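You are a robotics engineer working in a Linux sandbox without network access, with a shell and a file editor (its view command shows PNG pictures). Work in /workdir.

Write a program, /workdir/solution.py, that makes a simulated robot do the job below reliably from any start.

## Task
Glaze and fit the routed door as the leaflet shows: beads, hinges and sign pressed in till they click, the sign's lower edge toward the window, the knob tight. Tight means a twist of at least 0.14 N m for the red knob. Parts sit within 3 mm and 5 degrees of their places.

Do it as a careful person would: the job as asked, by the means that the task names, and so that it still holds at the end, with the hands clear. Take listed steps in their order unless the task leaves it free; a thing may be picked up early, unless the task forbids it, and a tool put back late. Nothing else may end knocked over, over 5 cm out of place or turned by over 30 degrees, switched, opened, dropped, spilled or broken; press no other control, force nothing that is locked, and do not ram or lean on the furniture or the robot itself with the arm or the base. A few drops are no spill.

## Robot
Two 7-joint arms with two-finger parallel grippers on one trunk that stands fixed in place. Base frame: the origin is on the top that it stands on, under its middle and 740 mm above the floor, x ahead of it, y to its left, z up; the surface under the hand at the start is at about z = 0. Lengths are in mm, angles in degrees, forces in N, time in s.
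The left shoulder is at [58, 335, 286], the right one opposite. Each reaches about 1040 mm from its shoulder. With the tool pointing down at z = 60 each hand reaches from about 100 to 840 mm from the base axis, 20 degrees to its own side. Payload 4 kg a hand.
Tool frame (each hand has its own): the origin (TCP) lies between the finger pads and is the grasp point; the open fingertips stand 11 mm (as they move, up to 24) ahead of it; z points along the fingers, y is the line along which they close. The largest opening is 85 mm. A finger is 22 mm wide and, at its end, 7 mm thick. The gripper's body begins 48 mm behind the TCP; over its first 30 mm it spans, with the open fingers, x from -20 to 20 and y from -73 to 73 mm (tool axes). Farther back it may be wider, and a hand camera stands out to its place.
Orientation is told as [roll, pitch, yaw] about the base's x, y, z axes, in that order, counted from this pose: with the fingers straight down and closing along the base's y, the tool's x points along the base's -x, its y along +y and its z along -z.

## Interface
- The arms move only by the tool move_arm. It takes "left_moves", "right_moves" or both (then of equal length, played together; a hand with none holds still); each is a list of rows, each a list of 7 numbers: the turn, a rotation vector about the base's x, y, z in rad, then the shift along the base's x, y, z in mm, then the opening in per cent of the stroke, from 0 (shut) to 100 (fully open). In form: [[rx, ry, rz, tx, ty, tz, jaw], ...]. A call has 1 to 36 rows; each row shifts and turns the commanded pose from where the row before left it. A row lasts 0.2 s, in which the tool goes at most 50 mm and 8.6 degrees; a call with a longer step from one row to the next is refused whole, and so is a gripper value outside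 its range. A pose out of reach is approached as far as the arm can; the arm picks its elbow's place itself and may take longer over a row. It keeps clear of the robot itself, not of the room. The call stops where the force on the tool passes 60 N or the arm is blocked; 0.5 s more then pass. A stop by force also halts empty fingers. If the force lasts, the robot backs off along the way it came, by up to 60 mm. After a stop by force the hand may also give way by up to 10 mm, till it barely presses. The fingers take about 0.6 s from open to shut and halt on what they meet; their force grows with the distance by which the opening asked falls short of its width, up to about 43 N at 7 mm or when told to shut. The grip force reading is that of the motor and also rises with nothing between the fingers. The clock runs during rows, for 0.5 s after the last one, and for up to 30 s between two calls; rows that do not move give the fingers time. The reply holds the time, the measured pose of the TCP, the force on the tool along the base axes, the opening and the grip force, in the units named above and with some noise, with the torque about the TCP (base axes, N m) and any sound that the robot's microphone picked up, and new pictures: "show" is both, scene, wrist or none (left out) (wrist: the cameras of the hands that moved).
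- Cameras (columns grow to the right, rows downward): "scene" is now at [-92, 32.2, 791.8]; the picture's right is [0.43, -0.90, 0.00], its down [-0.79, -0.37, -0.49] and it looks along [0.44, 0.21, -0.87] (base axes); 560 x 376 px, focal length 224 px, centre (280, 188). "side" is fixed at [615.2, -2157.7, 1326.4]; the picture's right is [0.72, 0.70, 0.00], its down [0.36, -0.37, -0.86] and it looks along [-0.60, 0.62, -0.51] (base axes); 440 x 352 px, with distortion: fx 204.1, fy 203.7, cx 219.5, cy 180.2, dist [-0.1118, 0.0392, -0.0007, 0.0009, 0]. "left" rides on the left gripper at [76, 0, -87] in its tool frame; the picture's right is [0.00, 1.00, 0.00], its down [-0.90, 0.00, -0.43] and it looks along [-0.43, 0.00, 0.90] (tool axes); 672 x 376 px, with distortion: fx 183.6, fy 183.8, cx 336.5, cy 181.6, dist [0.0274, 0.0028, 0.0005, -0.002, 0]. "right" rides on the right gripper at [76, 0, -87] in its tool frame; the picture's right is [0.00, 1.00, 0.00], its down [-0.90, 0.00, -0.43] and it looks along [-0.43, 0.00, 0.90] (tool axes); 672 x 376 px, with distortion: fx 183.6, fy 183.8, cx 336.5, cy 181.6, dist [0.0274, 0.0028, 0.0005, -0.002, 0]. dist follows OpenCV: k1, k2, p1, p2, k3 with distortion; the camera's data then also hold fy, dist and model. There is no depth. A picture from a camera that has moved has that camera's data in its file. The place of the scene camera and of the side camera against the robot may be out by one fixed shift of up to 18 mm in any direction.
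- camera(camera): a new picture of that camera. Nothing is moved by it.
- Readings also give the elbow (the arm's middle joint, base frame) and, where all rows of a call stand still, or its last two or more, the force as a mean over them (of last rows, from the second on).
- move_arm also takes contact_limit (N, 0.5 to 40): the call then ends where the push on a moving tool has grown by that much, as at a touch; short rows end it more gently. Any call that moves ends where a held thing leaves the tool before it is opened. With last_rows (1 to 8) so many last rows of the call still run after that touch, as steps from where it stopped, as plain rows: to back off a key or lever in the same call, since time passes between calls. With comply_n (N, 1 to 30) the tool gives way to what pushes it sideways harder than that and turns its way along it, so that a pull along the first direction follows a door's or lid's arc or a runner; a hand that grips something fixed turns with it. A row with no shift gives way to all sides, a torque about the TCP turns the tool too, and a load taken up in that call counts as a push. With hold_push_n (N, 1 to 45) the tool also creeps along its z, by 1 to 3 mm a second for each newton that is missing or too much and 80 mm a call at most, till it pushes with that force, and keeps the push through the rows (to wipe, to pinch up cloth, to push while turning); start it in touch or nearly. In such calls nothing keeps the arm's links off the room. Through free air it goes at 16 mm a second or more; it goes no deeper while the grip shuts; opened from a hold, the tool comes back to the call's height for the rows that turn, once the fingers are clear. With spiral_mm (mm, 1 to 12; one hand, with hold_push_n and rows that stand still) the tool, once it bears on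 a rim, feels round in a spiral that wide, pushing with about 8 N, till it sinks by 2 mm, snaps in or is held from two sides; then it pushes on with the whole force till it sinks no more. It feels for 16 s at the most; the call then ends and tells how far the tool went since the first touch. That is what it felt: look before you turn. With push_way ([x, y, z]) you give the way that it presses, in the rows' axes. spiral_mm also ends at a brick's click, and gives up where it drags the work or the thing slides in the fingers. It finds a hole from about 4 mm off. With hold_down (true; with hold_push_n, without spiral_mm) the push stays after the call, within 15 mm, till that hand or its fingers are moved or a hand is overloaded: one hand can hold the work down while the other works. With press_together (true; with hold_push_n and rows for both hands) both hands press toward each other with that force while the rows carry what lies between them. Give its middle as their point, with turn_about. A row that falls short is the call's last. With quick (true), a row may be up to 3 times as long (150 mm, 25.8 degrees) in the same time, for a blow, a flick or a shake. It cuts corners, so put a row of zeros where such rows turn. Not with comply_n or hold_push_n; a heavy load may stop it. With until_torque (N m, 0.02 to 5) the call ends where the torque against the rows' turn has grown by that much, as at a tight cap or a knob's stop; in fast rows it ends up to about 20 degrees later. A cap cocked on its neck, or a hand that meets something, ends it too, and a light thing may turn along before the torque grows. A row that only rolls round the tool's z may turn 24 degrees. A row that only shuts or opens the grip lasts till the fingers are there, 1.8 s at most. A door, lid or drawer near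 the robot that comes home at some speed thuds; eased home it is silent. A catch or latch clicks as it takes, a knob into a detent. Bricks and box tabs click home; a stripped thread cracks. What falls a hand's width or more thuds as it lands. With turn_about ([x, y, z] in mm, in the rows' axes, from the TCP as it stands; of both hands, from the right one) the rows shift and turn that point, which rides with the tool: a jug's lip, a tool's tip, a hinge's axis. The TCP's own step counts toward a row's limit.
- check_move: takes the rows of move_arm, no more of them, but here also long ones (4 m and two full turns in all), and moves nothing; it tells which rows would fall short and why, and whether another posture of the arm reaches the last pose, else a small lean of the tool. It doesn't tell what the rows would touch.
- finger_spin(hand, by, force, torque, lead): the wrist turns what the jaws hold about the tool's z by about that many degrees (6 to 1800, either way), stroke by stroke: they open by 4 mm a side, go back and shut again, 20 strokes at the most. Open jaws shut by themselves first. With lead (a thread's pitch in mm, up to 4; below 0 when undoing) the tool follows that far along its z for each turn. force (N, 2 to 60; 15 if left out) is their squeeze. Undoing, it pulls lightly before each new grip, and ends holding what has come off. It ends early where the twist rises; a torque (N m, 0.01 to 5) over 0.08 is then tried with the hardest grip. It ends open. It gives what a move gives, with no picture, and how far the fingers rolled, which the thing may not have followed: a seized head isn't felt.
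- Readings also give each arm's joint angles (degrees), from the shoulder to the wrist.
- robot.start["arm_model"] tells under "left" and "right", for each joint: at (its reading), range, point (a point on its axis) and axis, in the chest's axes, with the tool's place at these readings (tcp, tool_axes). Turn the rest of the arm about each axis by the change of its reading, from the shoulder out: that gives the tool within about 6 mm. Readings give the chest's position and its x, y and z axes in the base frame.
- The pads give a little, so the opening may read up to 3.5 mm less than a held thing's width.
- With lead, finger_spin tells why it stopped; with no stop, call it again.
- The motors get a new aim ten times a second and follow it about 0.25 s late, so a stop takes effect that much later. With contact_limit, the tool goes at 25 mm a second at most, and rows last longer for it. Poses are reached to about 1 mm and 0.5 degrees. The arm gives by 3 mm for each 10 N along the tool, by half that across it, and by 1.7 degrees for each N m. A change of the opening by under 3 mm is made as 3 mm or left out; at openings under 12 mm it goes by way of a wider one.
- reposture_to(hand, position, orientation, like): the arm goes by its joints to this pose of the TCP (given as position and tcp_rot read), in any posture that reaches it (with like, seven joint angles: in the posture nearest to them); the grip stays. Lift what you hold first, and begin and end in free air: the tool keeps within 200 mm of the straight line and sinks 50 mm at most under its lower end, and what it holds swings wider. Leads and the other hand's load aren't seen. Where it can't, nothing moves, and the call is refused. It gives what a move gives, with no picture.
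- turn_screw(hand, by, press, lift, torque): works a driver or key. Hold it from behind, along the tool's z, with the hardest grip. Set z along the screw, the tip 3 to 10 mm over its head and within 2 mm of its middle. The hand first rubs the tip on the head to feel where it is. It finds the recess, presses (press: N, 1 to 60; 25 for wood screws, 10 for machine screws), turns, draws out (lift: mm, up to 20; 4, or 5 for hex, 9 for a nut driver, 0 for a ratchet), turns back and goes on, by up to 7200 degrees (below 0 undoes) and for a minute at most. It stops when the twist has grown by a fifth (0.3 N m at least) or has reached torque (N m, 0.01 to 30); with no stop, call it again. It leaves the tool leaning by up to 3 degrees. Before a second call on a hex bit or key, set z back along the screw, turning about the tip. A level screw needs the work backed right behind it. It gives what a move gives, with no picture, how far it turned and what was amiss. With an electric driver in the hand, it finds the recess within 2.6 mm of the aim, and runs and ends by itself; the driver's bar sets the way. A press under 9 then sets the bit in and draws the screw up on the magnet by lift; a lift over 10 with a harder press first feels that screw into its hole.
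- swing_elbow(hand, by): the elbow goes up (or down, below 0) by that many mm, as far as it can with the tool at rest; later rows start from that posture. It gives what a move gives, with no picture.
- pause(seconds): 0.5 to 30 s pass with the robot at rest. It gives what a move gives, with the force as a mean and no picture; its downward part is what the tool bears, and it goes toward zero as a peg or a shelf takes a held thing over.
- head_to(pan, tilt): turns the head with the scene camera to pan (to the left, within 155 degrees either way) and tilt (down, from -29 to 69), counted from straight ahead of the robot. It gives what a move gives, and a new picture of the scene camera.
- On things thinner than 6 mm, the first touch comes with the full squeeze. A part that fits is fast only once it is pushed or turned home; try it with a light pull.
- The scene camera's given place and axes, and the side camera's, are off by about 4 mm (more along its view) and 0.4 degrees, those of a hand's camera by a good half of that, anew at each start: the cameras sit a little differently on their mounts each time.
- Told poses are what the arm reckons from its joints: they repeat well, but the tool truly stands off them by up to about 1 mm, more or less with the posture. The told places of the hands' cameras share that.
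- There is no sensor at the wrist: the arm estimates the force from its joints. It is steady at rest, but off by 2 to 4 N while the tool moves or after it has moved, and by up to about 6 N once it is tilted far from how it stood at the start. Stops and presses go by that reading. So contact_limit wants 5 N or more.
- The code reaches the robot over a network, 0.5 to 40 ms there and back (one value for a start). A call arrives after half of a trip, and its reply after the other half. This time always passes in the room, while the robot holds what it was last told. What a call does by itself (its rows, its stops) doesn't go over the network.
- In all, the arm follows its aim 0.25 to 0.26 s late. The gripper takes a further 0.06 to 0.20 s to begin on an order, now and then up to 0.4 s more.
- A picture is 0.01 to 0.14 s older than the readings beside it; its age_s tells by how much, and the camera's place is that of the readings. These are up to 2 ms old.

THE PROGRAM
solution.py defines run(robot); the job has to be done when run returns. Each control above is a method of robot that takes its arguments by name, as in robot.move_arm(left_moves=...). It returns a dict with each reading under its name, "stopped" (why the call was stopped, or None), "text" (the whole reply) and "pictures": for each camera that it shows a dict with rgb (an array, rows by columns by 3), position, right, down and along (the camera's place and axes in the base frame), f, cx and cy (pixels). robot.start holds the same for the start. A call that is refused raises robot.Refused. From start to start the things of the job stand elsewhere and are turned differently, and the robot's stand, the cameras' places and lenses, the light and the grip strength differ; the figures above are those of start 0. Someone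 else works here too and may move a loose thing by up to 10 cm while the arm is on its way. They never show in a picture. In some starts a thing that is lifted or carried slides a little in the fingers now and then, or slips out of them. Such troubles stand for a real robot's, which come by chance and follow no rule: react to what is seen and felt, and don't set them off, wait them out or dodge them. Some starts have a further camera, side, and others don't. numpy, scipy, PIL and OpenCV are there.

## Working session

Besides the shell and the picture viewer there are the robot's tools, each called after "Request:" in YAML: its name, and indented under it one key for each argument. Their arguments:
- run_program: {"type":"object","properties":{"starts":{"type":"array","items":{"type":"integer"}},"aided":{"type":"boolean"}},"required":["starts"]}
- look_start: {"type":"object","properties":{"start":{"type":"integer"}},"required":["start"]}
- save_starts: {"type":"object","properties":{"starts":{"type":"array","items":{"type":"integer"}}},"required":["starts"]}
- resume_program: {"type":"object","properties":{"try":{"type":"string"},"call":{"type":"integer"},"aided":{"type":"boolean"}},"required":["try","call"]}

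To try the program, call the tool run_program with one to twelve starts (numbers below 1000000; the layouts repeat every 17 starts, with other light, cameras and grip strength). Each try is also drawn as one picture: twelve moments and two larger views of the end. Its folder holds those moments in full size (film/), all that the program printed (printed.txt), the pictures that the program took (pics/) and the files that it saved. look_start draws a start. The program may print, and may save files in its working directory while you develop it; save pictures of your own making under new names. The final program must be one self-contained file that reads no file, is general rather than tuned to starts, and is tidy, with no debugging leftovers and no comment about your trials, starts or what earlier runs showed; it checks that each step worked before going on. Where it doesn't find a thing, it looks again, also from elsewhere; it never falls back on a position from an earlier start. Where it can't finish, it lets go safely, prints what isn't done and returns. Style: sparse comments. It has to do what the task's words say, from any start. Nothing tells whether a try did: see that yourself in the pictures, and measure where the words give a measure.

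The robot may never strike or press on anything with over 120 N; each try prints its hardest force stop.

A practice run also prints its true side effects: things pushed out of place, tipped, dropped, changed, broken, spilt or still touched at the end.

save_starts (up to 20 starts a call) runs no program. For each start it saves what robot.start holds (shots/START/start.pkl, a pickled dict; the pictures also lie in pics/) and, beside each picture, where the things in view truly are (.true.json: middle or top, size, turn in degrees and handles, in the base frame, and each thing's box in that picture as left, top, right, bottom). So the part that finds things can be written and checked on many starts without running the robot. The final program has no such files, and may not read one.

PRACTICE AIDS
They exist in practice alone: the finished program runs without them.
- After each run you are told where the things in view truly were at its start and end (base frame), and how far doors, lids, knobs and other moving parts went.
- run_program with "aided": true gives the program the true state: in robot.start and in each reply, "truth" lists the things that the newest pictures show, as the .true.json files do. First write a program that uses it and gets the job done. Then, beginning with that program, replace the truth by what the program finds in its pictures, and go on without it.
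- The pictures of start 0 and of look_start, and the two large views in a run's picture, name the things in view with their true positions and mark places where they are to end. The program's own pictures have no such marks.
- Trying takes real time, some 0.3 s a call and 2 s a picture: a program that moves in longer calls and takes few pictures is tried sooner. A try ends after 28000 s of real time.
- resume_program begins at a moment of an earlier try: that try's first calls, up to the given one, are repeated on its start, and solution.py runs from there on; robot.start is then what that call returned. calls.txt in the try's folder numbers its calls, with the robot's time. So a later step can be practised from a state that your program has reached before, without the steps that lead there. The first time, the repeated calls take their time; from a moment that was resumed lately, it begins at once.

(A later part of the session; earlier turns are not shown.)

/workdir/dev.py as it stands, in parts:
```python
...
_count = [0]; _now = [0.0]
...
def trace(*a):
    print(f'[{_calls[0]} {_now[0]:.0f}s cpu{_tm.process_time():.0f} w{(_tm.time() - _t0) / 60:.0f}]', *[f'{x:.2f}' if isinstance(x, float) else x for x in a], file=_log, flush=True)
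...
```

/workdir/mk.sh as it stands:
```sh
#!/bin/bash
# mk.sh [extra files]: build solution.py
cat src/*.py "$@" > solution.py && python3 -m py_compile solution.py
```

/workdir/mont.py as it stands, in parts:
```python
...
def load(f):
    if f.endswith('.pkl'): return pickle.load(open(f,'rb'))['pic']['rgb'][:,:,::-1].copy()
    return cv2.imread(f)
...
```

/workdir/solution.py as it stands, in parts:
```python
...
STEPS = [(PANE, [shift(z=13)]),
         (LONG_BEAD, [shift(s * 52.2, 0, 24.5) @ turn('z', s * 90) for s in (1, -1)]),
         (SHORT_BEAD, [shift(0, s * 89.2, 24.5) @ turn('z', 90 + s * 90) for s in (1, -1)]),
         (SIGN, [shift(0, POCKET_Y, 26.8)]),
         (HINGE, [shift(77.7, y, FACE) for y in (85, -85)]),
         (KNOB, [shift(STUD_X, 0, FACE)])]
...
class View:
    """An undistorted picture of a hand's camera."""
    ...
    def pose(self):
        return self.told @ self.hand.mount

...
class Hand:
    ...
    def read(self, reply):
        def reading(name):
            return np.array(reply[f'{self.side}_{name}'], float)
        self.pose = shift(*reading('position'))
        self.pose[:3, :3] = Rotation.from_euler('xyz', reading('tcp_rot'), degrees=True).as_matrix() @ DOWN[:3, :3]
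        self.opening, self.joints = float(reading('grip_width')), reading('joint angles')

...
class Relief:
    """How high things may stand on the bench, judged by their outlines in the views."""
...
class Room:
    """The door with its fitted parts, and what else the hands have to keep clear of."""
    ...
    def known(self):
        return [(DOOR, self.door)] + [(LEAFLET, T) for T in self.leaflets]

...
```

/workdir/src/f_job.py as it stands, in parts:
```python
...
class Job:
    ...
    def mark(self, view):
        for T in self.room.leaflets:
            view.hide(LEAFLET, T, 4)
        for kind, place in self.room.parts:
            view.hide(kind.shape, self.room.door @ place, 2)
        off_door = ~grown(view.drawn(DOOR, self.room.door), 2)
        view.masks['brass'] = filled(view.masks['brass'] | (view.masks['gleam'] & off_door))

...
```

Request:
run_program:
  starts: [0,1,2,3,6,15]

```text
start 0: the program crashed; ended at 86 s after 54 calls; force stops 0; side effects: glaze pane is still touched; picture: runs/018_start0/film.png
truly, at the start (base frame, mm): window pane middle [211.0, 521.0, 16.0], turned -84.0 degrees; long glazing bead middle [381.0, -11.0, 9.0], turned -2.0 degrees; long glazing bead middle [380.0, -44.0, 9.0], turned -2.0 degrees; short glazing bead middle [439.0, -146.0, 6.0], turned -2.0 degrees; short glazing bead middle [146.0, 16.0, 6.0], turned -74.0 degrees; first aid sign middle [349.0, -98.0, 6.0], turned 102.0 degrees; knock-in hinge middle [170.0, 688.0, 13.0], turned 86.0 degrees; knock-in hinge middle [548.0, 580.0, 13.0], turned 109.0 degrees; red knob middle [201.0, -79.0, 16.0], turned -100.0 degrees; hinge block middle [390.0, 600.0, 8.0], turned -90.0 degrees; routed door frame middle [350.0, 210.0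, 21.0], turned -90.0 degrees; pane rest middle [315.0, 509.0, 7.0], turned 11.0 degrees; leaflet middle [615.0, 177.0, 133.0], turned -87.0 degrees; end board middle [360.0, -266.0, 46.0], turned -90.0 degrees; end board middle [360.0, -310.0, 46.0], turned -90.0 degrees
truly, at the end (base frame, mm): window pane middle [351.0, 210.0, 21.0], turned 90.0 degrees; long glazing bead middle [381.0, -11.0, 9.0], turned -2.0 degrees; long glazing bead middle [380.0, -44.0, 9.0], turned -2.0 degrees; short glazing bead middle [439.0, -146.0, 6.0], turned -2.0 degrees; short glazing bead middle [146.0, 16.0, 6.0], turned -74.0 degrees; first aid sign middle [349.0, -98.0, 6.0], turned 102.0 degrees; knock-in hinge middle [170.0, 688.0, 13.0], turned 86.0 degrees; knock-in hinge middle [548.0, 580.0, 13.0], turned 109.0 degrees; red knob middle [201.0, -79.0, 16.0], turned -100.0 degrees; routed door frame middle [350.0, 210.0, 21.0], turned -90.0 degrees; leaflet middle [615.0, 177.0, 133.0], turned -87.0 degrees; guard rail middle [200.0, -585.0, 6.0], turned 0.0 degrees; pane rest middle [315.0, 509.0, 7.0], turned 10.0 degrees; plain side middle [360.0, -486.0, 41.0], turned 180.0 degrees; guard rail middle [245.0, -680.0, 6.0], turned 0.0 degrees; hinge side middle [360.0, -435.0, 47.0], turned 180.0 degrees
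Traceback (most recent call last):
  File "solution.py", line 1513, in run
    job.fit(*todo[0])
    ~~~~~~~^^^^^^^^^^
  File "solution.py", line 1481, in fit
    if self.advance(kind, target):
       ~~~~~~~~~~~~^^^^^^^^^^^^^^
  File "solution.py", line 1468, in advance
    return self.take_a_way(self.ways_on(hand, hand.load, target))
           ~~~~~~~~~~~~~~~^^^^^^^^^^^^^^^^^^^^^^^^^^^^^^^^^^^^^^^
  File "solution.py", line 1461, in take_a_way
    return act()
  File "solution.py", line 1393, in seat
    if driven(x, slack, 28):
       ~~~~~~^^^^^^^^^^^^^^
  File "solution.py", line 1381, in driven
    if not hand.clicked and height() > kind.proud + slack:
                            ~~~~~~^^
  File "solution.py", line 1377, in height
    trace('  at', offset_deg(inv(self.room.door @ target) @ hand.pose @ hand.load.pose @ twin), hand.force, hand.stopped[:40])
                                                                                                ^^^^^^^^^^
AttributeError: 'Hand' object has no attribute 'force'

start 1: the program crashed; ended at 104 s after 56 calls; force stops 0; side effects: glaze pane is still touched; picture: runs/018_start1/film.png
truly, at the start (base frame, mm): window pane middle [115.0, 583.0, 22.0], turned 6.0 degrees; long glazing bead middle [246.0, 120.0, 9.0], turned 2.0 degrees; long glazing bead middle [289.0, 61.0, 9.0], turned -2.0 degrees; short glazing bead middle [470.0, 0.0, 6.0], turned -171.0 degrees; short glazing bead middle [245.0, -38.0, 6.0], turned -59.0 degrees; knock-in hinge middle [298.0, 547.0, 13.0], turned -106.0 degrees; knock-in hinge middle [376.0, 580.0, 13.0], turned 125.0 degrees; red knob middle [375.0, -137.0, 16.0], turned 95.0 degrees; leaflet middle [529.0, -580.0, 133.0], turned -90.0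 degrees; hinge side middle [260.0, -335.0, 47.0], turned 180.0 degrees; grooved shelf middle [260.0, -298.0, 42.0], turned -90.0 degrees; plain side middle [260.0, -386.0, 41.0], turned 180.0 degrees; grooved shelf middle [260.0, -254.0, 42.0], turned -90.0 degrees; end board middle [260.0, -210.0, 46.0], turned -90.0 degrees; board stand middle [260.0, -276.0, 15.0], turned -90.0 degrees; hinge block middle [290.0, 700.0, 8.0], turned -90.0 degrees
truly, at the end (base frame, mm): window pane middle [250.0, 310.0, 21.0], turned -90.0 degrees; long glazing bead middle [246.0, 120.0, 9.0], turned 2.0 degrees; long glazing bead middle [289.0, 61.0, 9.0], turned -2.0 degrees; first aid sign middle [112.0, 52.0, 6.0], turned -109.0 degrees; knock-in hinge middle [298.0, 547.0, 13.0], turned -106.0 degrees; knock-in hinge middle [376.0, 580.0, 13.0], turned 125.0 degrees; routed door frame middle [250.0, 310.0, 21.0], turned -90.0 degrees; leaflet middle [501.0, 288.0, 133.0], turned -90.0 degrees; pane rest middle [138.0, 574.0, 7.0], turned 0.0 degrees; guard rail middle [145.0, -580.0, 6.0], turned 0.0 degrees; guard rail middle [100.0, -485.0, 6.0], turned 0.0 degrees; plain side middle [260.0, -386.0, 41.0], turned 180.0 degrees; guard rail middle [100.0, -675.0, 6.0], turned 0.0 degrees; hinge side middle [260.0, -335.0, 47.0], turned 180.0 degrees; grooved shelf middle [260.0, -298.0, 42.0], turned -90.0 degrees; leaflet middle [529.0, -580.0, 133.0], turned -90.0 degrees
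Traceback (most recent call last):
  File "solution.py", line 1513, in run
    job.fit(*todo[0])
    ~~~~~~~^^^^^^^^^^
  File "solution.py", line 1481, in fit
    if self.advance(kind, target):
       ~~~~~~~~~~~~^^^^^^^^^^^^^^
  File "solution.py", line 1468, in advance
    return self.take_a_way(self.ways_on(hand, hand.load, target))
           ~~~~~~~~~~~~~~~^^^^^^^^^^^^^^^^^^^^^^^^^^^^^^^^^^^^^^^
  File "solution.py", line 1461, in take_a_way
    return act()
  File "solution.py", line 1393, in seat
    if driven(x, slack, 28):
       ~~~~~~^^^^^^^^^^^^^^
  File "solution.py", line 1381, in driven
    if not hand.clicked and height() > kind.proud + slack:
                            ~~~~~~^^
  File "solution.py", line 1377, in height
    trace('  at', offset_deg(inv(self.room.door @ target) @ hand.pose @ hand.load.pose @ twin), hand.force, hand.stopped[:40])
                                                                                                ^^^^^^^^^^
AttributeError: 'Hand' object has no attribute 'force'

start 2: the program crashed; ended at 85 s after 53 calls; force stops 0; side effects: glaze pane is still touched; picture: runs/018_start2/film.png
truly, at the start (base frame, mm): window pane middle [300.0, 463.0, 22.0], turned 3.0 degrees; long glazing bead middle [395.0, 0.0, 9.0], turned -4.0 degrees; long glazing bead middle [390.0, -36.0, 9.0], turned 0.0 degrees; short glazing bead middle [214.0, -143.0, 6.0], turned -158.0 degrees; short glazing bead middle [460.0, -171.0, 6.0], turned 106.0 degrees; first aid sign middle [359.0, -150.0, 6.0], turned 168.0 degrees; knock-in hinge middle [349.0, 628.0, 20.0], turned -128.0 degrees; knock-in hinge middle [436.0, 465.0, 13.0], turned 81.0 degrees; pane rest middle [300.0, 463.0, 7.0], turned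 3.0 degrees; hinge block middle [386.0, 584.0, 8.0], turned -86.0 degrees; routed door frame middle [350.0, 210.0, 21.0], turned -90.0 degrees; leaflet middle [630.0, 178.0, 133.0], turned -91.0 degrees; end board middle [360.0, -266.0, 46.0], turned -90.0 degrees
truly, at the end (base frame, mm): window pane middle [350.0, 209.0, 21.0], turned 90.0 degrees; long glazing bead middle [395.0, 0.0, 9.0], turned -4.0 degrees; long glazing bead middle [390.0, -36.0, 9.0], turned 0.0 degrees; short glazing bead middle [214.0, -143.0, 6.0], turned -158.0 degrees; short glazing bead middle [460.0, -171.0, 6.0], turned 106.0 degrees; first aid sign middle [359.0, -150.0, 6.0], turned 168.0 degrees; knock-in hinge middle [349.0, 628.0, 20.0], turned -128.0 degrees; knock-in hinge middle [436.0, 465.0, 13.0], turned 81.0 degrees; routed door frame middle [350.0, 210.0, 21.0], turned -90.0 degrees; pane rest middle [300.0, 463.0, 7.0], turned 3.0 degrees; leaflet middle [630.0, 178.0, 133.0], turned -91.0 degrees; guard rail middle [200.0, -585.0, 6.0], turned 0.0 degrees; plain side middle [360.0, -486.0, 41.0], turned 180.0 degrees; guard rail middle [245.0, -680.0, 6.0], turned 0.0 degrees; hinge side middle [360.0, -435.0, 47.0], turned 180.0 degrees; grooved shelf middle [360.0, -398.0, 42.0], turned -90.0 degrees
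Traceback (most recent call last):
  File "solution.py", line 1513, in run
    job.fit(*todo[0])
    ~~~~~~~^^^^^^^^^^
  File "solution.py", line 1481, in fit
    if self.advance(kind, target):
       ~~~~~~~~~~~~^^^^^^^^^^^^^^
  File "solution.py", line 1468, in advance
    return self.take_a_way(self.ways_on(hand, hand.load, target))
           ~~~~~~~~~~~~~~~^^^^^^^^^^^^^^^^^^^^^^^^^^^^^^^^^^^^^^^
  File "solution.py", line 1461, in take_a_way
    return act()
  File "solution.py", line 1393, in seat
    if driven(x, slack, 28):
       ~~~~~~^^^^^^^^^^^^^^
  File "solution.py", line 1381, in driven
    if not hand.clicked and height() > kind.proud + slack:
                            ~~~~~~^^
  File "solution.py", line 1377, in height
    trace('  at', offset_deg(inv(self.room.door @ target) @ hand.pose @ hand.load.pose @ twin), hand.force, hand.stopped[:40])
                                                                                                ^^^^^^^^^^
AttributeError: 'Hand' object has no attribute 'force'

start 3: the program crashed; ended at 115 s after 79 calls; force stops 0; side effects: glaze pane is still touched; picture: runs/018_start3/film.png
truly, at the start (base frame, mm): window pane middle [173.0, 585.0, 16.0], turned -66.0 degrees; long glazing bead middle [364.0, 99.0, 9.0], turned -6.0 degrees; long glazing bead middle [356.0, 1.0, 9.0], turned 10.0 degrees; short glazing bead middle [279.0, -77.0, 6.0], turned 121.0 degrees; short glazing bead middle [488.0, 8.0, 6.0], turned -2.0 degrees; first aid sign middle [208.0, 92.0, 6.0], turned -172.0 degrees; knock-in hinge middle [280.0, 751.0, 13.0], turned -143.0 degrees; knock-in hinge middle [565.0, 658.0, 13.0], turned 20.0 degrees; red knob middle [193.0, -42.0, 16.0], turned 118.0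 degrees; end board middle [360.0, -166.0, 46.0], turned -90.0 degrees; end board middle [360.0, -210.0, 46.0], turned -90.0 degrees; leaflet middle [604.0, 321.0, 133.0], turned -90.0 degrees; grooved shelf middle [360.0, -254.0, 42.0], turned -90.0 degrees; routed door frame middle [350.0, 310.0, 21.0], turned -90.0 degrees; pane rest middle [294.0, 575.0, 7.0], turned 22.0 degrees; hinge block middle [390.0, 700.0, 8.0], turned -90.0 degrees
truly, at the end (base frame, mm): window pane middle [351.0, 310.0, 21.0], turned -90.0 degrees; long glazing bead middle [364.0, 99.0, 9.0], turned -6.0 degrees; long glazing bead middle [356.0, 1.0, 9.0], turned 10.0 degrees; short glazing bead middle [279.0, -77.0, 6.0], turned 121.0 degrees; short glazing bead middle [488.0, 8.0, 6.0], turned -2.0 degrees; first aid sign middle [208.0, 92.0, 6.0], turned -172.0 degrees; knock-in hinge middle [280.0, 751.0, 13.0], turned -143.0 degrees; knock-in hinge middle [565.0, 658.0, 13.0], turned 20.0 degrees; routed door frame middle [350.0, 310.0, 21.0], turned -90.0 degrees; leaflet middle [604.0, 321.0, 133.0], turned -90.0 degrees; pane rest middle [294.0, 575.0, 7.0], turned 22.0 degrees; guard rail middle [245.0, -580.0, 6.0], turned 0.0 degrees; guard rail middle [200.0, -485.0, 6.0], turned 0.0 degrees; guard rail middle [200.0, -675.0, 6.0], turned 0.0 degrees; plain side middle [360.0, -386.0, 41.0], turned 180.0 degrees; hinge side middle [360.0, -335.0, 47.0], turned 180.0 degrees
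Traceback (most recent call last):
  File "solution.py", line 1513, in run
    job.fit(*todo[0])
    ~~~~~~~^^^^^^^^^^
  File "solution.py", line 1481, in fit
    if self.advance(kind, target):
       ~~~~~~~~~~~~^^^^^^^^^^^^^^
  File "solution.py", line 1468, in advance
    return self.take_a_way(self.ways_on(hand, hand.load, target))
           ~~~~~~~~~~~~~~~^^^^^^^^^^^^^^^^^^^^^^^^^^^^^^^^^^^^^^^
  File "solution.py", line 1461, in take_a_way
    return act()
  File "solution.py", line 1393, in seat
    if driven(x, slack, 28):
       ~~~~~~^^^^^^^^^^^^^^
  File "solution.py", line 1381, in driven
    if not hand.clicked and height() > kind.proud + slack:
                            ~~~~~~^^
  File "solution.py", line 1377, in height
    trace('  at', offset_deg(inv(self.room.door @ target) @ hand.pose @ hand.load.pose @ twin), hand.force, hand.stopped[:40])
                                                                                                ^^^^^^^^^^
AttributeError: 'Hand' object has no attribute 'force'

start 6: the program crashed; ended at 96 s after 79 calls; force stops 0; side effects: glaze pane is still touched; picture: runs/018_start6/film.png
truly, at the start (base frame, mm): window pane middle [192.0, 440.0, 18.0], turned 177.0 degrees; long glazing bead middle [371.0, 20.0, 9.0], turned -1.0 degrees; long glazing bead middle [360.0, -34.0, 9.0], turned -8.0 degrees; short glazing bead middle [377.0, -126.0, 6.0], turned -158.0 degrees; short glazing bead middle [599.0, -99.0, 6.0], turned -102.0 degrees; first aid sign middle [191.0, 0.0, 6.0], turned -46.0 degrees; knock-in hinge middle [423.0, 427.0, 13.0], turned 177.0 degrees; knock-in hinge middle [502.0, 472.0, 13.0], turned 127.0 degrees; red knob middle [281.0, -163.0, 16.0], turned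 -101.0 degrees; end board middle [360.0, -266.0, 46.0], turned -90.0 degrees; end board middle [360.0, -310.0, 46.0], turned -90.0 degrees; leaflet middle [612.0, 161.0, 133.0], turned -93.0 degrees; routed door frame middle [350.0, 210.0, 21.0], turned -90.0 degrees; grooved shelf middle [360.0, -354.0, 42.0], turned -90.0 degrees; pane rest middle [284.0, 473.0, 7.0], turned 5.0 degrees; grooved shelf middle [360.0, -398.0, 42.0], turned -90.0 degrees
truly, at the end (base frame, mm): window pane middle [350.0, 210.0, 21.0], turned 90.0 degrees; long glazing bead middle [371.0, 20.0, 9.0], turned -1.0 degrees; long glazing bead middle [360.0, -34.0, 9.0], turned -8.0 degrees; short glazing bead middle [599.0, -99.0, 6.0], turned -102.0 degrees; knock-in hinge middle [423.0, 427.0, 13.0], turned 177.0 degrees; knock-in hinge middle [502.0, 472.0, 13.0], turned 127.0 degrees; routed door frame middle [350.0, 210.0, 21.0], turned -90.0 degrees; leaflet middle [612.0, 161.0, 133.0], turned -93.0 degrees; pane rest middle [284.0, 473.0, 7.0], turned 5.0 degrees; guard rail middle [200.0, -585.0, 6.0], turned 0.0 degrees; plain side middle [360.0, -486.0, 41.0], turned 180.0 degrees; guard rail middle [245.0, -680.0, 6.0], turned 0.0 degrees; hinge side middle [360.0, -435.0, 47.0], turned 180.0 degrees; grooved shelf middle [360.0, -398.0, 42.0], turned -90.0 degrees; guard rail middle [200.0, -775.0, 6.0], turned 0.0 degrees; grooved shelf middle [360.0, -354.0, 42.0], turned -90.0 degrees
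Traceback (most recent call last):
  File "solution.py", line 1513, in run
    job.fit(*todo[0])
    ~~~~~~~^^^^^^^^^^
  File "solution.py", line 1481, in fit
    if self.advance(kind, target):
       ~~~~~~~~~~~~^^^^^^^^^^^^^^
  File "solution.py", line 1468, in advance
    return self.take_a_way(self.ways_on(hand, hand.load, target))
           ~~~~~~~~~~~~~~~^^^^^^^^^^^^^^^^^^^^^^^^^^^^^^^^^^^^^^^
  File "solution.py", line 1461, in take_a_way
    return act()
  File "solution.py", line 1393, in seat
    if driven(x, slack, 28):
       ~~~~~~^^^^^^^^^^^^^^
  File "solution.py", line 1381, in driven
    if not hand.clicked and height() > kind.proud + slack:
                            ~~~~~~^^
  File "solution.py", line 1377, in height
    trace('  at', offset_deg(inv(self.room.door @ target) @ hand.pose @ hand.load.pose @ twin), hand.force, hand.stopped[:40])
                                                                                                ^^^^^^^^^^
AttributeError: 'Hand' object has no attribute 'force'

start 15: the program crashed; ended at 74 s after 53 calls; force stops 0; side effects: glaze pane is still touched; picture: runs/018_start15/film.png
truly, at the start (base frame, mm): window pane middle [712.0, 298.0, 16.0], turned 33.0 degrees; long glazing bead middle [146.0, 14.0, 9.0], turned -34.0 degrees; long glazing bead middle [165.0, 318.0, 6.0], turned 51.0 degrees; short glazing bead middle [306.0, -206.0, 6.0], turned 68.0 degrees; knock-in hinge middle [482.0, 585.0, 13.0], turned -15.0 degrees; knock-in hinge middle [671.0, 539.0, 13.0], turned 42.0 degrees; red knob middle [243.0, -151.0, 16.0], turned -19.0 degrees; leaflet middle [492.0, 9.0, 133.0], turned -135.0 degrees; routed door frame middle [325.0, 184.0, 21.0], turned -135.0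 degrees; pane rest middle [516.0, 368.0, 7.0], turned -45.0 degrees; hinge block middle [643.0, 405.0, 8.0], turned -129.0 degrees
truly, at the end (base frame, mm): window pane middle [325.0, 184.0, 21.0], turned 45.0 degrees; long glazing bead middle [146.0, 14.0, 9.0], turned -34.0 degrees; long glazing bead middle [165.0, 318.0, 6.0], turned 51.0 degrees; short glazing bead middle [68.0, -134.0, 6.0], turned 55.0 degrees; short glazing bead middle [306.0, -206.0, 6.0], turned 68.0 degrees; first aid sign middle [-20.0, 152.0, 6.0], turned -15.0 degrees; knock-in hinge middle [482.0, 585.0, 13.0], turned -15.0 degrees; red knob middle [243.0, -151.0, 16.0], turned -19.0 degrees; routed door frame middle [325.0, 184.0, 21.0], turned -135.0 degrees; leaflet middle [488.0, 6.0, 133.0], turned -134.0 degrees; pane rest middle [516.0, 368.0, 7.0], turned -45.0 degrees; end board middle [-4.0, -160.0, 46.0], turned -135.0 degrees; hinge block middle [643.0, 405.0, 8.0], turned -129.0 degrees; end board middle [-35.0, -191.0, 46.0], turned -135.0 degrees; grooved shelf middle [-66.0, -222.0, 42.0], turned -135.0 degrees
Traceback (most recent call last):
  File "solution.py", line 1513, in run
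    job.fit(*todo[0])
    ~~~~~~~^^^^^^^^^^
  File "solution.py", line 1481, in fit
    if self.advance(kind, target):
       ~~~~~~~~~~~~^^^^^^^^^^^^^^
  File "solution.py", line 1468, in advance
    return self.take_a_way(self.ways_on(hand, hand.load, target))
           ~~~~~~~~~~~~~~~^^^^^^^^^^^^^^^^^^^^^^^^^^^^^^^^^^^^^^^
  File "solution.py", line 1461, in take_a_way
    return act()
  File "solution.py", line 1393, in seat
    if driven(x, slack, 28):
       ~~~~~~^^^^^^^^^^^^^^
  File "solution.py", line 1381, in driven
    if not hand.clicked and height() > kind.proud + slack:
                            ~~~~~~^^
  File "solution.py", line 1377, in height
    trace('  at', offset_deg(inv(self.room.door @ target) @ hand.pose @ hand.load.pose @ twin), hand.force, hand.stopped[:40])
                                                                                                ^^^^^^^^^^
AttributeError: 'Hand' object has no attribute 'force'
```

```bash
cd /workdir; sed -i 's/ hand.force, hand.stopped\[:40\])/ hand.stopped[:40])/' src/f_job.py; grep -n "\.force" src/*.py dev.py
cat >> dev.py <<'EOF'
_fit = Job.fit
def _fit2(self, kind, target):
    n = len(self.room.parts); r = self.room
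    _pk.dump(dict(start={k: v for k, v in _start[0].items() if k != 'pictures'}, time=_now[0], n=n, count=_count[0], door=r.door, leaflets=r.leaflets, walls=r.walls, tops=r.relief.tops, frame=r.chart.frame,
                  hands=[dict(mount=h.mount, gains=h.gains, jaw=h.jaw, parked=h.parked, aim=h.aim) for h in self.hands],
                  views=[(v.no, np.packbits(v.seen)) for v in self.views]), open(f'state{n}.pkl', 'wb'))
    trace('STEP', n, kind.name)
    return _fit(self, kind, target)
Job.fit = _fit2
_start = [None]; _run = run
def run(robot):
    _start[0] = robot.start
    _run(robot); trace('END')
def restore(robot, folder, n):
    s = _pk.load(open(f'/workdir/runs/{folder}/state{n}.pkl', 'rb')); _start[0] = robot.start = {**s['start'], **robot.start}
    job = Job(robot); _count[0] = 500
    for h, d in zip(job.hands, s['hands']): h.__dict__.update(d)
    for no, seen in s['views']:
        r = _pk.load(open(f'/workdir/runs/{folder}/v{no:03d}.pkl', 'rb')); v = View(job.hands[r['side'] == 'right'], r['pic'], r['tool'], r['opening']); v.no = no
        v.seen = np.unpackbits(seen)[:v.seen.size].reshape(v.seen.shape) > 0; job.views.append(v)
    room = job.room = Room(s['frame'], job.views[:2], [h.shoulder for h in job.hands]); room.door, room.leaflets, room.walls = s['door'], s['leaflets'], s['walls']
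    room.relief = Relief(room.chart, job.views[:2], job.views[:2], room.known()); room.relief.tops = s['tops']
    todo = [(kind, target) for kind, targets in STEPS for target in targets]; room.parts = todo[:n]
    for v in job.views: job.mark(v)
    return job, todo[n:]
EOF
./mk.sh dev.py; python3 -m pyflakes solution.py 2>&1 | head; for s in 0 1 2 3 6 15; do echo "== $s"; cut -c1-230 runs/018_start$s/trace.txt | tail -n +3 | head -14; done
```

```text
python3.13: No module named pyflakes
== 0
[43 62s cpu5 w1] found pane [212.39 521.96   8.44] [ 0.89 -9.93  5.7 ] like 0.94 [11, 12, 13]
[43 62s cpu5 w1] pick left cost 3.42 lean 15.24 offset 0 fits True
[46 69s cpu5 w1] pregrasp 14 [-1.31  0.61  0.27  0.1   0.18 -0.09] like 0.90 0.96
[49 74s cpu5 w2] shut 66.10 off [-0.65  0.08  0.31]
[53 83s cpu5 w2] in hand 15 [-0.    0.01 -0.66] like 0.75 0.75
[53 83s cpu5 w2] door [-0.1  -0.07 -0.04] 0.14
== 1
[46 84s cpu5 w2] found pane [115.14 582.32  13.09] [-0.03  0.21 95.68] like 0.92 [11, 12, 13]
[46 84s cpu5 w2] pick left cost 3.70 lean 12.15 offset 0 fits True
[49 90s cpu5 w2] pregrasp 14 [-1.08 -0.32  0.49 -0.03  0.17 -0.09] like 0.92 0.95
[52 96s cpu5 w2] shut 66.10 off [0.59 0.18 0.44]
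[55 101s cpu5 w2] in hand 15 [-0.    0.01 -0.09] like 0.95 0.95
[55 101s cpu5 w2] door [-0.21 -0.    0.02] 0.12
== 2
[43 67s cpu5 w2] found pane [299.41 462.76  13.95] [ 0.23  0.22 93.24] like 0.94 [11, 12, 13]
[43 67s cpu5 w2] pick left cost 0.15 lean 0.29 offset 0 fits True
[46 70s cpu5 w2] pregrasp 14 [-0.49  0.16  0.33 -0.    0.07 -0.06] like 0.88 0.90
[49 76s cpu5 w2] shut 66.10 off [ 0.25  0.08 -0.53]
[52 82s cpu5 w2] in hand 15 [-0.01  0.02  0.25] like 0.94 0.94
[52 82s cpu5 w2] door [-0.05 -0.2  -0.02] 0.10
== 3
[43 70s cpu5 w2] found pane [173.22 585.01   8.27] [ 1.92 -8.37 24.33] like 0.94 [11, 12, 13]
[43 70s cpu5 w2] pick left cost 1.17 lean 2.53 offset 0 fits True
[46 74s cpu5 w2] pregrasp 14 [-0.42  0.16  0.24 -0.03  0.08  0.07] like 0.91 0.94
[49 79s cpu5 w2] shut 66.10 off [ 0.68 -0.34 -0.26]
[51 82s cpu5 w2] TROUBLE the pane slipped out of the left hand
[69 102s cpu7 w2] found pane [313.95 368.25  30.05] [-0.32  7.63  3.2 ] like 0.94 [18, 19, 20]
[69 102s cpu7 w2] pick left cost 0.31 lean 7.63 offset 0 fits True
[72 106s cpu7 w2] pregrasp 21 [-0.36 -0.34  0.29 -0.05  0.08 -0.12] like 0.93 0.94
[75 110s cpu7 w3] shut 66.10 off [-0.84  0.34 -0.08]
[78 113s cpu7 w3] in hand 22 [-0.   -0.02 -0.16] like 0.95 0.95
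[78 113s cpu7 w3] door [ 0.06 -0.37  0.02] 0.10
== 6
[37 67s cpu4 w2]    check left [247.5  573.06 110.48] lean 14.00 left hand would fall short: row 10, 11 (row 10: joint 1, 7 at its end (1 is at the shoulder); short by 11.0 mm and 1.0 degrees; another posture of the arm reaches th
[38 67s cpu4 w2]    check left [247.5  573.06 110.48] lean 14.00 left hand would fall short: row 10, 11 (row 10: joint 1, 7 at its end (1 is at the shoulder); short by 7.0 mm and 1.0 degrees; another posture of the arm reaches the
[39 67s cpu4 w2]    check left [247.5  573.06 110.48] lean 14.00 left hand would fall short: row 10, 11, 12 (row 10: joint 1, 7 at its end (1 is at the shoulder); short by 23.0 mm and 2.0 degrees; another posture of the arm reache
[40 67s cpu5 w2]    check left [247.5  573.06 110.48] lean 14.00 left hand would fall short: row 10, 11, 12 (row 10: joint 1, 7 at its end (1 is at the shoulder); short by 16.0 mm and 1.0 degrees; another posture of the arm reache
[41 67s cpu5 w2]    check left [247.5  573.06 110.48] lean 14.00 left hand would fall short: row 9, 10, 11, 12 (row 9: joint 1, 7 at its end (1 is at the shoulder); short by 8.0 mm and 1.0 degrees; another posture of the arm reach
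[42 67s cpu5 w2]    check left [247.5  573.06 110.48] lean 14.00 left hand would fall short: row 11, 12 (row 11: joint 1, 7 at its end (1 is at the shoulder); short by 56.0 mm and 8.0 degrees; another posture of the arm reaches th
[43 67s cpu5 w2]    check left [247.5  573.06 110.48] lean 14.00 left hand would fall short: row 11, 12 (row 11: joint 1 at its end (1 is at the shoulder); short by 36.0 mm and 4.0 degrees; another posture of the arm reaches the l
[44 67s cpu5 w2]    check left [247.5  573.06 110.48] lean 14.00 left hand would fall short: row 10, 11, 12 (row 10: joint 1, 7 at its end (1 is at the shoulder); short by 40.0 mm and 1.0 degrees; another posture of the arm reache
[53 78s cpu5 w2] found pane [192.52 439.23  11.  ] [-4.05 -6.11 86.9 ] like 0.91 [11, 12, 13]
[53 78s cpu5 w2] pick left cost 9.70 lean 23.37 offset 0 fits True
[54 78s cpu5 w2]    check left [186.28 463.25  77.21] lean 23.37 left hand would fall short: row 15, 16, 17, 18, 19, 20, 21, 22, 23, 24, 25, 26 (row 15: joint 1 at its end (1 is at the shoulder); short by 2.0 mm and 3.0 degrees; a
[55 78s cpu5 w2]    check left [186.28 463.25  77.21] lean 23.37 left hand would fall short: row 17, 18, 19, 20, 21, 22, 23, 24, 25, 26 (row 17: joint 1 at its end (1 is at the shoulder); short by 2.0 mm and 6.0 degrees; another p
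[56 78s cpu5 w2]    check left [186.28 463.25  77.21] lean 23.37 left hand would fall short: row 10, 11, 12, 13, 14, 15, 16, 17, 18, 19, 24, 25, 26 (row 10: joint 1 at its end (1 is at the shoulder); short by 4.0 mm and 3.0 degree
[57 78s cpu5 w2]    check left [186.28 463.25  77.21] lean 23.37 left hand would fall short: row 20, 21, 22, 23, 24, 25, 26 (row 20: joint 1 at its end (1 is at the shoulder); short by 12.0 mm and 8.0 degrees; another posture of t
== 15
[43 59s cpu5 w1] found pane [711.02 298.72   8.2 ] [  8.97  -5.16 122.34] like 0.94 [11, 12, 13]
[43 59s cpu5 w1] pick left cost 0.75 lean 8.49 offset 0 fits True
[46 62s cpu5 w2] pregrasp 14 [-0.72 -0.21  0.23 -0.03  0.14  0.12] like 0.90 0.90
[49 67s cpu5 w2] shut 66.00 off [ 0.07  0.13 -0.57]
[52 72s cpu5 w2] in hand 15 [-0.01  0.02  0.44] like 0.94 0.95
[52 72s cpu5 w2] door [-0.15 -0.3   0.02] 0.09
```

```bash
cd /workdir; cut -c1-330 runs/018_start6/trace.txt | tail -n +17 | cut -c1-75,200-330; python3 - <<'EOF'
import ast,builtins,symtable
src=open('/workdir/solution.py').read()
tree=ast.parse(src)
attrs={n.attr for n in ast.walk(tree) if isinstance(n,ast.Attribute) and isinstance(n.ctx,ast.Store)}|{n.name for n in ast.walk(tree) if isinstance(n,(ast.FunctionDef,ast.ClassDef))}
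print(sorted({n.attr for n in ast.walk(tree) if isinstance(n,ast.Attribute) and isinstance(n.ctx,ast.Load) and isinstance(n.value,ast.Name) and n.value.id in('self','hand','giver','taker','kind','view','job','load','grip','other')}-attrs))
top=symtable.symtable(src,'s','exec'); g={s.get_name() for s in top.get_symbols() if s.is_assigned() or s.is_imported() or s.is_namespace()}
def walk(t):
    for s in t.get_symbols():
        if s.is_global() and s.is_referenced() and s.get_name() not in g and not hasattr(builtins,s.get_name()): print('undefined',s.get_name(),t.get_name())
    for c in t.get_children(): walk(c)
walk(top)
EOF
```

```text
[58 78s cpu5 w2]    check left [186.28 463.25  77.21] lean 23.37 left hand er); short by 6.0 mm and 7.0 degrees; another posture of the arm reaches the last pose)
[59 78s cpu5 w2]    check left [186.28 463.25  77.21] lean 23.37 left hand  (1 is at the shoulder); short by 4.0 mm and 2.0 degrees; another posture of the arm reaches the last pose)
[60 78s cpu5 w2]    check left [186.28 463.25  77.21] lean 23.37 left hand  degrees; another posture of the arm reaches the last pose)
[61 78s cpu5 w2]    check left [186.28 463.25  77.21] lean 23.37 left hand rees; another posture of the arm reaches the last pose)
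[61 78s cpu5 w2] pick left cost 9.70 lean 23.37 offset 0 fits True
[62 78s cpu5 w2]    check left [186.28 463.25  77.21] lean 23.37 left hand rt by 2.0 mm and 3.0 degrees; another posture of the arm reaches the last pose)
[63 78s cpu5 w2]    check left [186.28 463.25  77.21] lean 23.37 left hand 0 mm and 6.0 degrees; another posture of the arm reaches the last pose)
[64 78s cpu5 w2]    check left [186.28 463.25  77.21] lean 23.37 left hand  short by 4.0 mm and 3.0 degrees; another posture of the arm reaches the last pose)
[65 78s cpu5 w2]    check left [186.28 463.25  77.21] lean 23.37 left hand 0 degrees; another posture of the arm reaches the last pose)
[66 78s cpu5 w2]    check left [186.28 463.25  77.21] lean 23.37 left hand er); short by 6.0 mm and 7.0 degrees; another posture of the arm reaches the last pose)
[67 78s cpu5 w2]    check left [186.28 463.25  77.21] lean 23.37 left hand  (1 is at the shoulder); short by 4.0 mm and 2.0 degrees; another posture of the arm reaches the last pose)
[68 78s cpu5 w2]    check left [186.28 463.25  77.21] lean 23.37 left hand  degrees; another posture of the arm reaches the last pose)
[69 78s cpu5 w2]    check left [186.28 463.25  77.21] lean 23.37 left hand rees; another posture of the arm reaches the last pose)
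[69 78s cpu5 w2] pick left cost 9.77 lean 17.58 offset 0 fits True
[72 82s cpu5 w2] pregrasp 14 [-0.15  0.17  0.27 -0.12  0.19  0.06] like 0.9
[75 88s cpu5 w2] shut 66.00 off [ 0.64  0.35 -0.62]
[78 93s cpu5 w2] in hand 15 [-0.01 -0.   -1.83] like 0.86 0.89
[78 93s cpu5 w2] door [0.   0.69 0.  ] 0.08
['LEVELS', 'fits', 'grip', 'kind', 'offset', 'sure', 'width']
```

```bash
cd /workdir; cat >> dev.py <<'EOF'
_travel = Job.travel
def _travel2(self, hand, goal):
    _travel(self, hand, goal)
    if abs(hand.joints[2]) > 60: trace('   joints', hand.side, hand.pose[:3, 3].round(), hand.joints.round())
Job.travel = _travel2
EOF
cat > lint.py <<'EOF'
import ast,builtins,symtable
src=open('/workdir/solution.py').read()
tree=ast.parse(src)
attrs={n.attr for n in ast.walk(tree) if isinstance(n,ast.Attribute) and isinstance(n.ctx,ast.Store)}|{n.name for n in ast.walk(tree) if isinstance(n,(ast.FunctionDef,ast.ClassDef))}
odd={n.attr for n in ast.walk(tree) if isinstance(n,ast.Attribute) and isinstance(n.ctx,ast.Load) and isinstance(n.value,ast.Name) and n.value.id in('self','hand','giver','taker','kind','view','job','load','grip','other')}-attrs-{'LEVELS','fits','grip','kind','offset','sure','width'}
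if odd: print('attrs',odd)
top=symtable.symtable(src,'s','exec'); g={s.get_name() for s in top.get_symbols() if s.is_assigned() or s.is_imported() or s.is_namespace()}
def walk(t):
    for s in t.get_symbols():
        if s.is_global() and s.is_referenced() and s.get_name() not in g and not hasattr(builtins,s.get_name()): print('undefined',s.get_name(),t.get_name())
    for c in t.get_children(): walk(c)
walk(top)
EOF
echo 'python3 lint.py' >> mk.sh; sed -i 's/solution.pypython3 lint.py/solution.py \&\& python3 lint.py/' mk.sh; cat mk.sh; ./mk.sh dev.py
```

```text
#!/bin/bash
# mk.sh [extra files]: build solution.py
cat src/*.py "$@" > solution.py && python3 -m py_compile solution.py
python3 lint.py
```

Request:
run_program:
  starts: [0,1,2,3,6,15]

```text
start 0: the program crashed; ended at 238 s after 357 calls; force stops 0; side effects: glaze short1 is still touched; picture: runs/019_start0/film.png
truly, at the start (base frame, mm): window pane middle [211.0, 521.0, 16.0], turned -84.0 degrees; long glazing bead middle [381.0, -11.0, 9.0], turned -2.0 degrees; long glazing bead middle [380.0, -44.0, 9.0], turned -2.0 degrees; short glazing bead middle [439.0, -146.0, 6.0], turned -2.0 degrees; short glazing bead middle [146.0, 16.0, 6.0], turned -74.0 degrees; first aid sign middle [349.0, -98.0, 6.0], turned 102.0 degrees; knock-in hinge middle [170.0, 688.0, 13.0], turned 86.0 degrees; knock-in hinge middle [548.0, 580.0, 13.0], turned 109.0 degrees; red knob middle [201.0, -79.0, 16.0], turned -100.0 degrees; hinge block middle [390.0, 600.0, 8.0], turned -90.0 degrees; routed door frame middle [350.0, 210.0, 21.0], turned -90.0 degrees; pane rest middle [315.0, 509.0, 7.0], turned 11.0 degrees; leaflet middle [615.0, 177.0, 133.0], turned -87.0 degrees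; end board middle [360.0, -266.0, 46.0], turned -90.0 degrees; end board middle [360.0, -310.0, 46.0], turned -90.0 degrees
truly, at the end (base frame, mm): window pane middle [350.0, 210.0, 21.0], turned -90.0 degrees; long glazing bead middle [402.0, 209.0, 25.0], turned 90.0 degrees; long glazing bead middle [298.0, 210.0, 25.0], turned 90.0 degrees; short glazing bead middle [439.0, -146.0, 6.0], turned -2.0 degrees; short glazing bead middle [370.0, 0.0, 96.0], turned 81.0 degrees; first aid sign middle [349.0, -98.0, 6.0], turned 102.0 degrees; knock-in hinge middle [170.0, 688.0, 13.0], turned 86.0 degrees; knock-in hinge middle [548.0, 580.0, 13.0], turned 109.0 degrees; red knob middle [201.0, -79.0, 16.0], turned -100.0 degrees; routed door frame middle [350.0, 210.0, 21.0], turned -90.0 degrees; end board middle [360.0, -266.0, 46.0], turned -90.0 degrees; end board middle [360.0, -310.0, 46.0], turned -90.0 degrees; leaflet middle [615.0, 177.0, 133.0], turned -87.0 degrees; pane rest middle [315.0, 509.0, 7.0], turned 10.0 degrees; grooved shelf middle [360.0, -354.0, 42.0], turned -90.0 degrees; hinge block middle [390.0, 600.0, 8.0], turned -90.0 degrees
dev guard

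start 1: the program ran to its end; ended at 201 s after 102 calls; force stops 0; side effects: none; picture: runs/019_start1/film.png
truly, at the start (base frame, mm): window pane middle [115.0, 583.0, 22.0], turned 6.0 degrees; long glazing bead middle [246.0, 120.0, 9.0], turned 2.0 degrees; long glazing bead middle [289.0, 61.0, 9.0], turned -2.0 degrees; short glazing bead middle [470.0, 0.0, 6.0], turned -171.0 degrees; short glazing bead middle [245.0, -38.0, 6.0], turned -59.0 degrees; knock-in hinge middle [298.0, 547.0, 13.0], turned -106.0 degrees; knock-in hinge middle [376.0, 580.0, 13.0], turned 125.0 degrees; red knob middle [375.0, -137.0, 16.0], turned 95.0 degrees; leaflet middle [529.0, -580.0, 133.0], turned -90.0 degrees; hinge side middle [260.0, -335.0, 47.0], turned 180.0 degrees; grooved shelf middle [260.0, -298.0, 42.0], turned -90.0 degrees; plain side middle [260.0, -386.0, 41.0], turned 180.0 degrees; grooved shelf middle [260.0, -254.0, 42.0], turned -90.0 degrees; end board middle [260.0, -210.0, 46.0], turned -90.0 degrees; board stand middle [260.0, -276.0, 15.0], turned -90.0 degrees; hinge block middle [290.0, 700.0, 8.0], turned -90.0 degrees
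truly, at the end (base frame, mm): window pane middle [251.0, 310.0, 21.0], turned -90.0 degrees; long glazing bead middle [303.0, 385.0, 31.0], turned -90.0 degrees; long glazing bead middle [289.0, 61.0, 9.0], turned -2.0 degrees; short glazing bead middle [470.0, 0.0, 6.0], turned -171.0 degrees; short glazing bead middle [245.0, -38.0, 6.0], turned -59.0 degrees; first aid sign middle [112.0, 52.0, 6.0], turned -109.0 degrees; knock-in hinge middle [298.0, 547.0, 13.0], turned -106.0 degrees; knock-in hinge middle [376.0, 580.0, 13.0], turned 125.0 degrees; red knob middle [375.0, -137.0, 16.0], turned 95.0 degrees; guard rail middle [145.0, -580.0, 6.0], turned 0.0 degrees; pane rest middle [138.0, 574.0, 7.0], turned 0.0 degrees; guard rail middle [100.0, -485.0, 6.0], turned 0.0 degrees; plain side middle [260.0, -386.0, 41.0], turned 180.0 degrees; guard rail middle [100.0, -675.0, 6.0], turned 0.0 degrees; hinge block middle [290.0, 700.0, 8.0], turned -90.0 degrees; hinge side middle [260.0, -335.0, 47.0], turned 180.0 degrees
Stopped: 42 is not a number from 0.5 to 40. Not done: long bead, long bead, short bead, short bead, sign, hinge, hinge, knob.

start 2: the program ran to its end; ended at 288 s after 186 calls; force stops 0; side effects: none; picture: runs/019_start2/film.png
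truly, at the start (base frame, mm): window pane middle [300.0, 463.0, 22.0], turned 3.0 degrees; long glazing bead middle [395.0, 0.0, 9.0], turned -4.0 degrees; long glazing bead middle [390.0, -36.0, 9.0], turned 0.0 degrees; short glazing bead middle [214.0, -143.0, 6.0], turned -158.0 degrees; short glazing bead middle [460.0, -171.0, 6.0], turned 106.0 degrees; first aid sign middle [359.0, -150.0, 6.0], turned 168.0 degrees; knock-in hinge middle [349.0, 628.0, 20.0], turned -128.0 degrees; knock-in hinge middle [436.0, 465.0, 13.0], turned 81.0 degrees; pane rest middle [300.0, 463.0, 7.0], turned 3.0 degrees; hinge block middle [386.0, 584.0, 8.0], turned -86.0 degrees; routed door frame middle [350.0, 210.0, 21.0], turned -90.0 degrees; leaflet middle [630.0, 178.0, 133.0], turned -91.0 degrees; end board middle [360.0, -266.0, 46.0], turned -90.0 degrees
truly, at the end (base frame, mm): window pane middle [350.0, 210.0, 21.0], turned 90.0 degrees; long glazing bead middle [402.0, 211.0, 25.0], turned -90.0 degrees; long glazing bead middle [297.0, 211.0, 25.0], turned -90.0 degrees; short glazing bead middle [214.0, -143.0, 6.0], turned -158.0 degrees; short glazing bead middle [349.0, 297.0, 25.0], turned -90.0 degrees; first aid sign middle [359.0, -150.0, 6.0], turned 168.0 degrees; knock-in hinge middle [349.0, 628.0, 20.0], turned -128.0 degrees; knock-in hinge middle [436.0, 465.0, 13.0], turned 81.0 degrees; red knob middle [100.0, -82.0, 16.0], turned 156.0 degrees; guard rail middle [200.0, -585.0, 6.0], turned 0.0 degrees; plain side middle [360.0, -486.0, 41.0], turned 180.0 degrees; guard rail middle [245.0, -680.0, 6.0], turned 0.0 degrees; hinge side middle [360.0, -435.0, 47.0], turned 180.0 degrees; pane rest middle [300.0, 463.0, 7.0], turned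 3.0 degrees; hinge block middle [386.0, 584.0, 8.0], turned -86.0 degrees; grooved shelf middle [360.0, -398.0, 42.0], turned -90.0 degrees
Stopped: 42 is not a number from 0.5 to 40. Not done: short bead, short bead, sign, hinge, hinge, knob.

start 3: the program ran to its end; ended at 676 s after 397 calls; force stops 0; side effects: none; picture: runs/019_start3/film.png
truly, at the start (base frame, mm): window pane middle [173.0, 585.0, 16.0], turned -66.0 degrees; long glazing bead middle [364.0, 99.0, 9.0], turned -6.0 degrees; long glazing bead middle [356.0, 1.0, 9.0], turned 10.0 degrees; short glazing bead middle [279.0, -77.0, 6.0], turned 121.0 degrees; short glazing bead middle [488.0, 8.0, 6.0], turned -2.0 degrees; first aid sign middle [208.0, 92.0, 6.0], turned -172.0 degrees; knock-in hinge middle [280.0, 751.0, 13.0], turned -143.0 degrees; knock-in hinge middle [565.0, 658.0, 13.0], turned 20.0 degrees; red knob middle [193.0, -42.0, 16.0], turned 118.0 degrees; end board middle [360.0, -166.0, 46.0], turned -90.0 degrees; end board middle [360.0, -210.0, 46.0], turned -90.0 degrees; leaflet middle [604.0, 321.0, 133.0], turned -90.0 degrees; grooved shelf middle [360.0, -254.0, 42.0], turned -90.0 degrees; routed door frame middle [350.0, 310.0, 21.0], turned -90.0 degrees; pane rest middle [294.0, 575.0, 7.0], turned 22.0 degrees; hinge block middle [390.0, 700.0, 8.0], turned -90.0 degrees
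truly, at the end (base frame, mm): window pane middle [349.0, 309.0, 21.0], turned -90.0 degrees; long glazing bead middle [401.0, 309.0, 25.0], turned 90.0 degrees; long glazing bead middle [297.0, 309.0, 25.0], turned 90.0 degrees; short glazing bead middle [349.0, 226.0, 25.0], turned 91.0 degrees; short glazing bead middle [349.0, 398.0, 25.0], turned -90.0 degrees; first aid sign middle [208.0, 92.0, 6.0], turned -172.0 degrees; knock-in hinge middle [280.0, 751.0, 13.0], turned -143.0 degrees; knock-in hinge middle [565.0, 658.0, 13.0], turned 20.0 degrees; red knob middle [193.0, -42.0, 16.0], turned 118.0 degrees; guard rail middle [245.0, -580.0, 6.0], turned 0.0 degrees; guard rail middle [200.0, -485.0, 6.0], turned 0.0 degrees; pane rest middle [294.0, 575.0, 7.0], turned 22.0 degrees; guard rail middle [200.0, -675.0, 6.0], turned 0.0 degrees; plain side middle [360.0, -386.0, 41.0], turned 180.0 degrees; hinge block middle [390.0, 700.0, 8.0], turned -90.0 degrees; hinge side middle [360.0, -335.0, 47.0], turned 180.0 degrees
Stopped: 42 is not a number from 0.5 to 40. Not done: short bead, sign, hinge, hinge, knob.

start 6: the program ran to its end; ended at 403 s after 370 calls; force stops 0; side effects: none; picture: runs/019_start6/film.png
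truly, at the start (base frame, mm): window pane middle [192.0, 440.0, 18.0], turned 177.0 degrees; long glazing bead middle [371.0, 20.0, 9.0], turned -1.0 degrees; long glazing bead middle [360.0, -34.0, 9.0], turned -8.0 degrees; short glazing bead middle [377.0, -126.0, 6.0], turned -158.0 degrees; short glazing bead middle [599.0, -99.0, 6.0], turned -102.0 degrees; first aid sign middle [191.0, 0.0, 6.0], turned -46.0 degrees; knock-in hinge middle [423.0, 427.0, 13.0], turned 177.0 degrees; knock-in hinge middle [502.0, 472.0, 13.0], turned 127.0 degrees; red knob middle [281.0, -163.0, 16.0], turned -101.0 degrees; end board middle [360.0, -266.0, 46.0], turned -90.0 degrees; end board middle [360.0, -310.0, 46.0], turned -90.0 degrees; leaflet middle [612.0, 161.0, 133.0], turned -93.0 degrees; routed door frame middle [350.0, 210.0, 21.0], turned -90.0 degrees; grooved shelf middle [360.0, -354.0, 42.0], turned -90.0 degrees; pane rest middle [284.0, 473.0, 7.0], turned 5.0 degrees; grooved shelf middle [360.0, -398.0, 42.0], turned -90.0 degrees
truly, at the end (base frame, mm): window pane middle [350.0, 212.0, 21.0], turned 90.0 degrees; long glazing bead middle [403.0, 211.0, 25.0], turned 90.0 degrees; long glazing bead middle [298.0, 211.0, 25.0], turned 90.0 degrees; short glazing bead middle [350.0, 299.0, 25.0], turned -90.0 degrees; short glazing bead middle [599.0, -99.0, 6.0], turned -102.0 degrees; first aid sign middle [191.0, 0.0, 6.0], turned -46.0 degrees; knock-in hinge middle [423.0, 427.0, 13.0], turned 177.0 degrees; knock-in hinge middle [502.0, 472.0, 13.0], turned 127.0 degrees; red knob middle [281.0, -163.0, 16.0], turned -101.0 degrees; guard rail middle [200.0, -585.0, 6.0], turned 0.0 degrees; plain side middle [360.0, -486.0, 41.0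], turned 180.0 degrees; guard rail middle [245.0, -680.0, 6.0], turned 0.0 degrees; pane rest middle [284.0, 473.0, 7.0], turned 5.0 degrees; hinge side middle [360.0, -435.0, 47.0], turned 180.0 degrees; hinge block middle [390.0, 600.0, 8.0], turned -90.0 degrees; grooved shelf middle [360.0, -398.0, 42.0], turned -90.0 degrees
Stopped: 42 is not a number from 0.5 to 40. Not done: short bead, short bead, sign, hinge, hinge, knob.

start 15: the program crashed; ended at 498 s after 523 calls; force stops 0; side effects: none; picture: runs/019_start15/film.png
truly, at the start (base frame, mm): window pane middle [712.0, 298.0, 16.0], turned 33.0 degrees; long glazing bead middle [146.0, 14.0, 9.0], turned -34.0 degrees; long glazing bead middle [165.0, 318.0, 6.0], turned 51.0 degrees; short glazing bead middle [306.0, -206.0, 6.0], turned 68.0 degrees; knock-in hinge middle [482.0, 585.0, 13.0], turned -15.0 degrees; knock-in hinge middle [671.0, 539.0, 13.0], turned 42.0 degrees; red knob middle [243.0, -151.0, 16.0], turned -19.0 degrees; leaflet middle [492.0, 9.0, 133.0], turned -135.0 degrees; routed door frame middle [325.0, 184.0, 21.0], turned -135.0 degrees; pane rest middle [516.0, 368.0, 7.0], turned -45.0 degrees; hinge block middle [643.0, 405.0, 8.0], turned -129.0 degrees
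truly, at the end (base frame, mm): window pane middle [325.0, 183.0, 21.0], turned 45.0 degrees; long glazing bead middle [288.0, 221.0, 25.0], turned 45.0 degrees; long glazing bead middle [361.0, 147.0, 25.0], turned 45.0 degrees; short glazing bead middle [388.0, 246.0, 25.0], turned -135.0 degrees; short glazing bead middle [306.0, -206.0, 6.0], turned 68.0 degrees; first aid sign middle [-20.0, 152.0, 6.0], turned -15.0 degrees; knock-in hinge middle [482.0, 585.0, 13.0], turned -15.0 degrees; knock-in hinge middle [671.0, 539.0, 13.0], turned 42.0 degrees; red knob middle [243.0, -151.0, 16.0], turned -19.0 degrees; leaflet middle [488.0, 5.0, 133.0], turned -134.0 degrees; routed door frame middle [324.0, 184.0, 21.0], turned -135.0 degrees; end board middle [-4.0, -160.0, 46.0], turned -135.0 degrees; pane rest middle [516.0, 368.0, 7.0], turned -45.0 degrees; end board middle [-35.0, -191.0, 46.0], turned -135.0 degrees
dev guard
```

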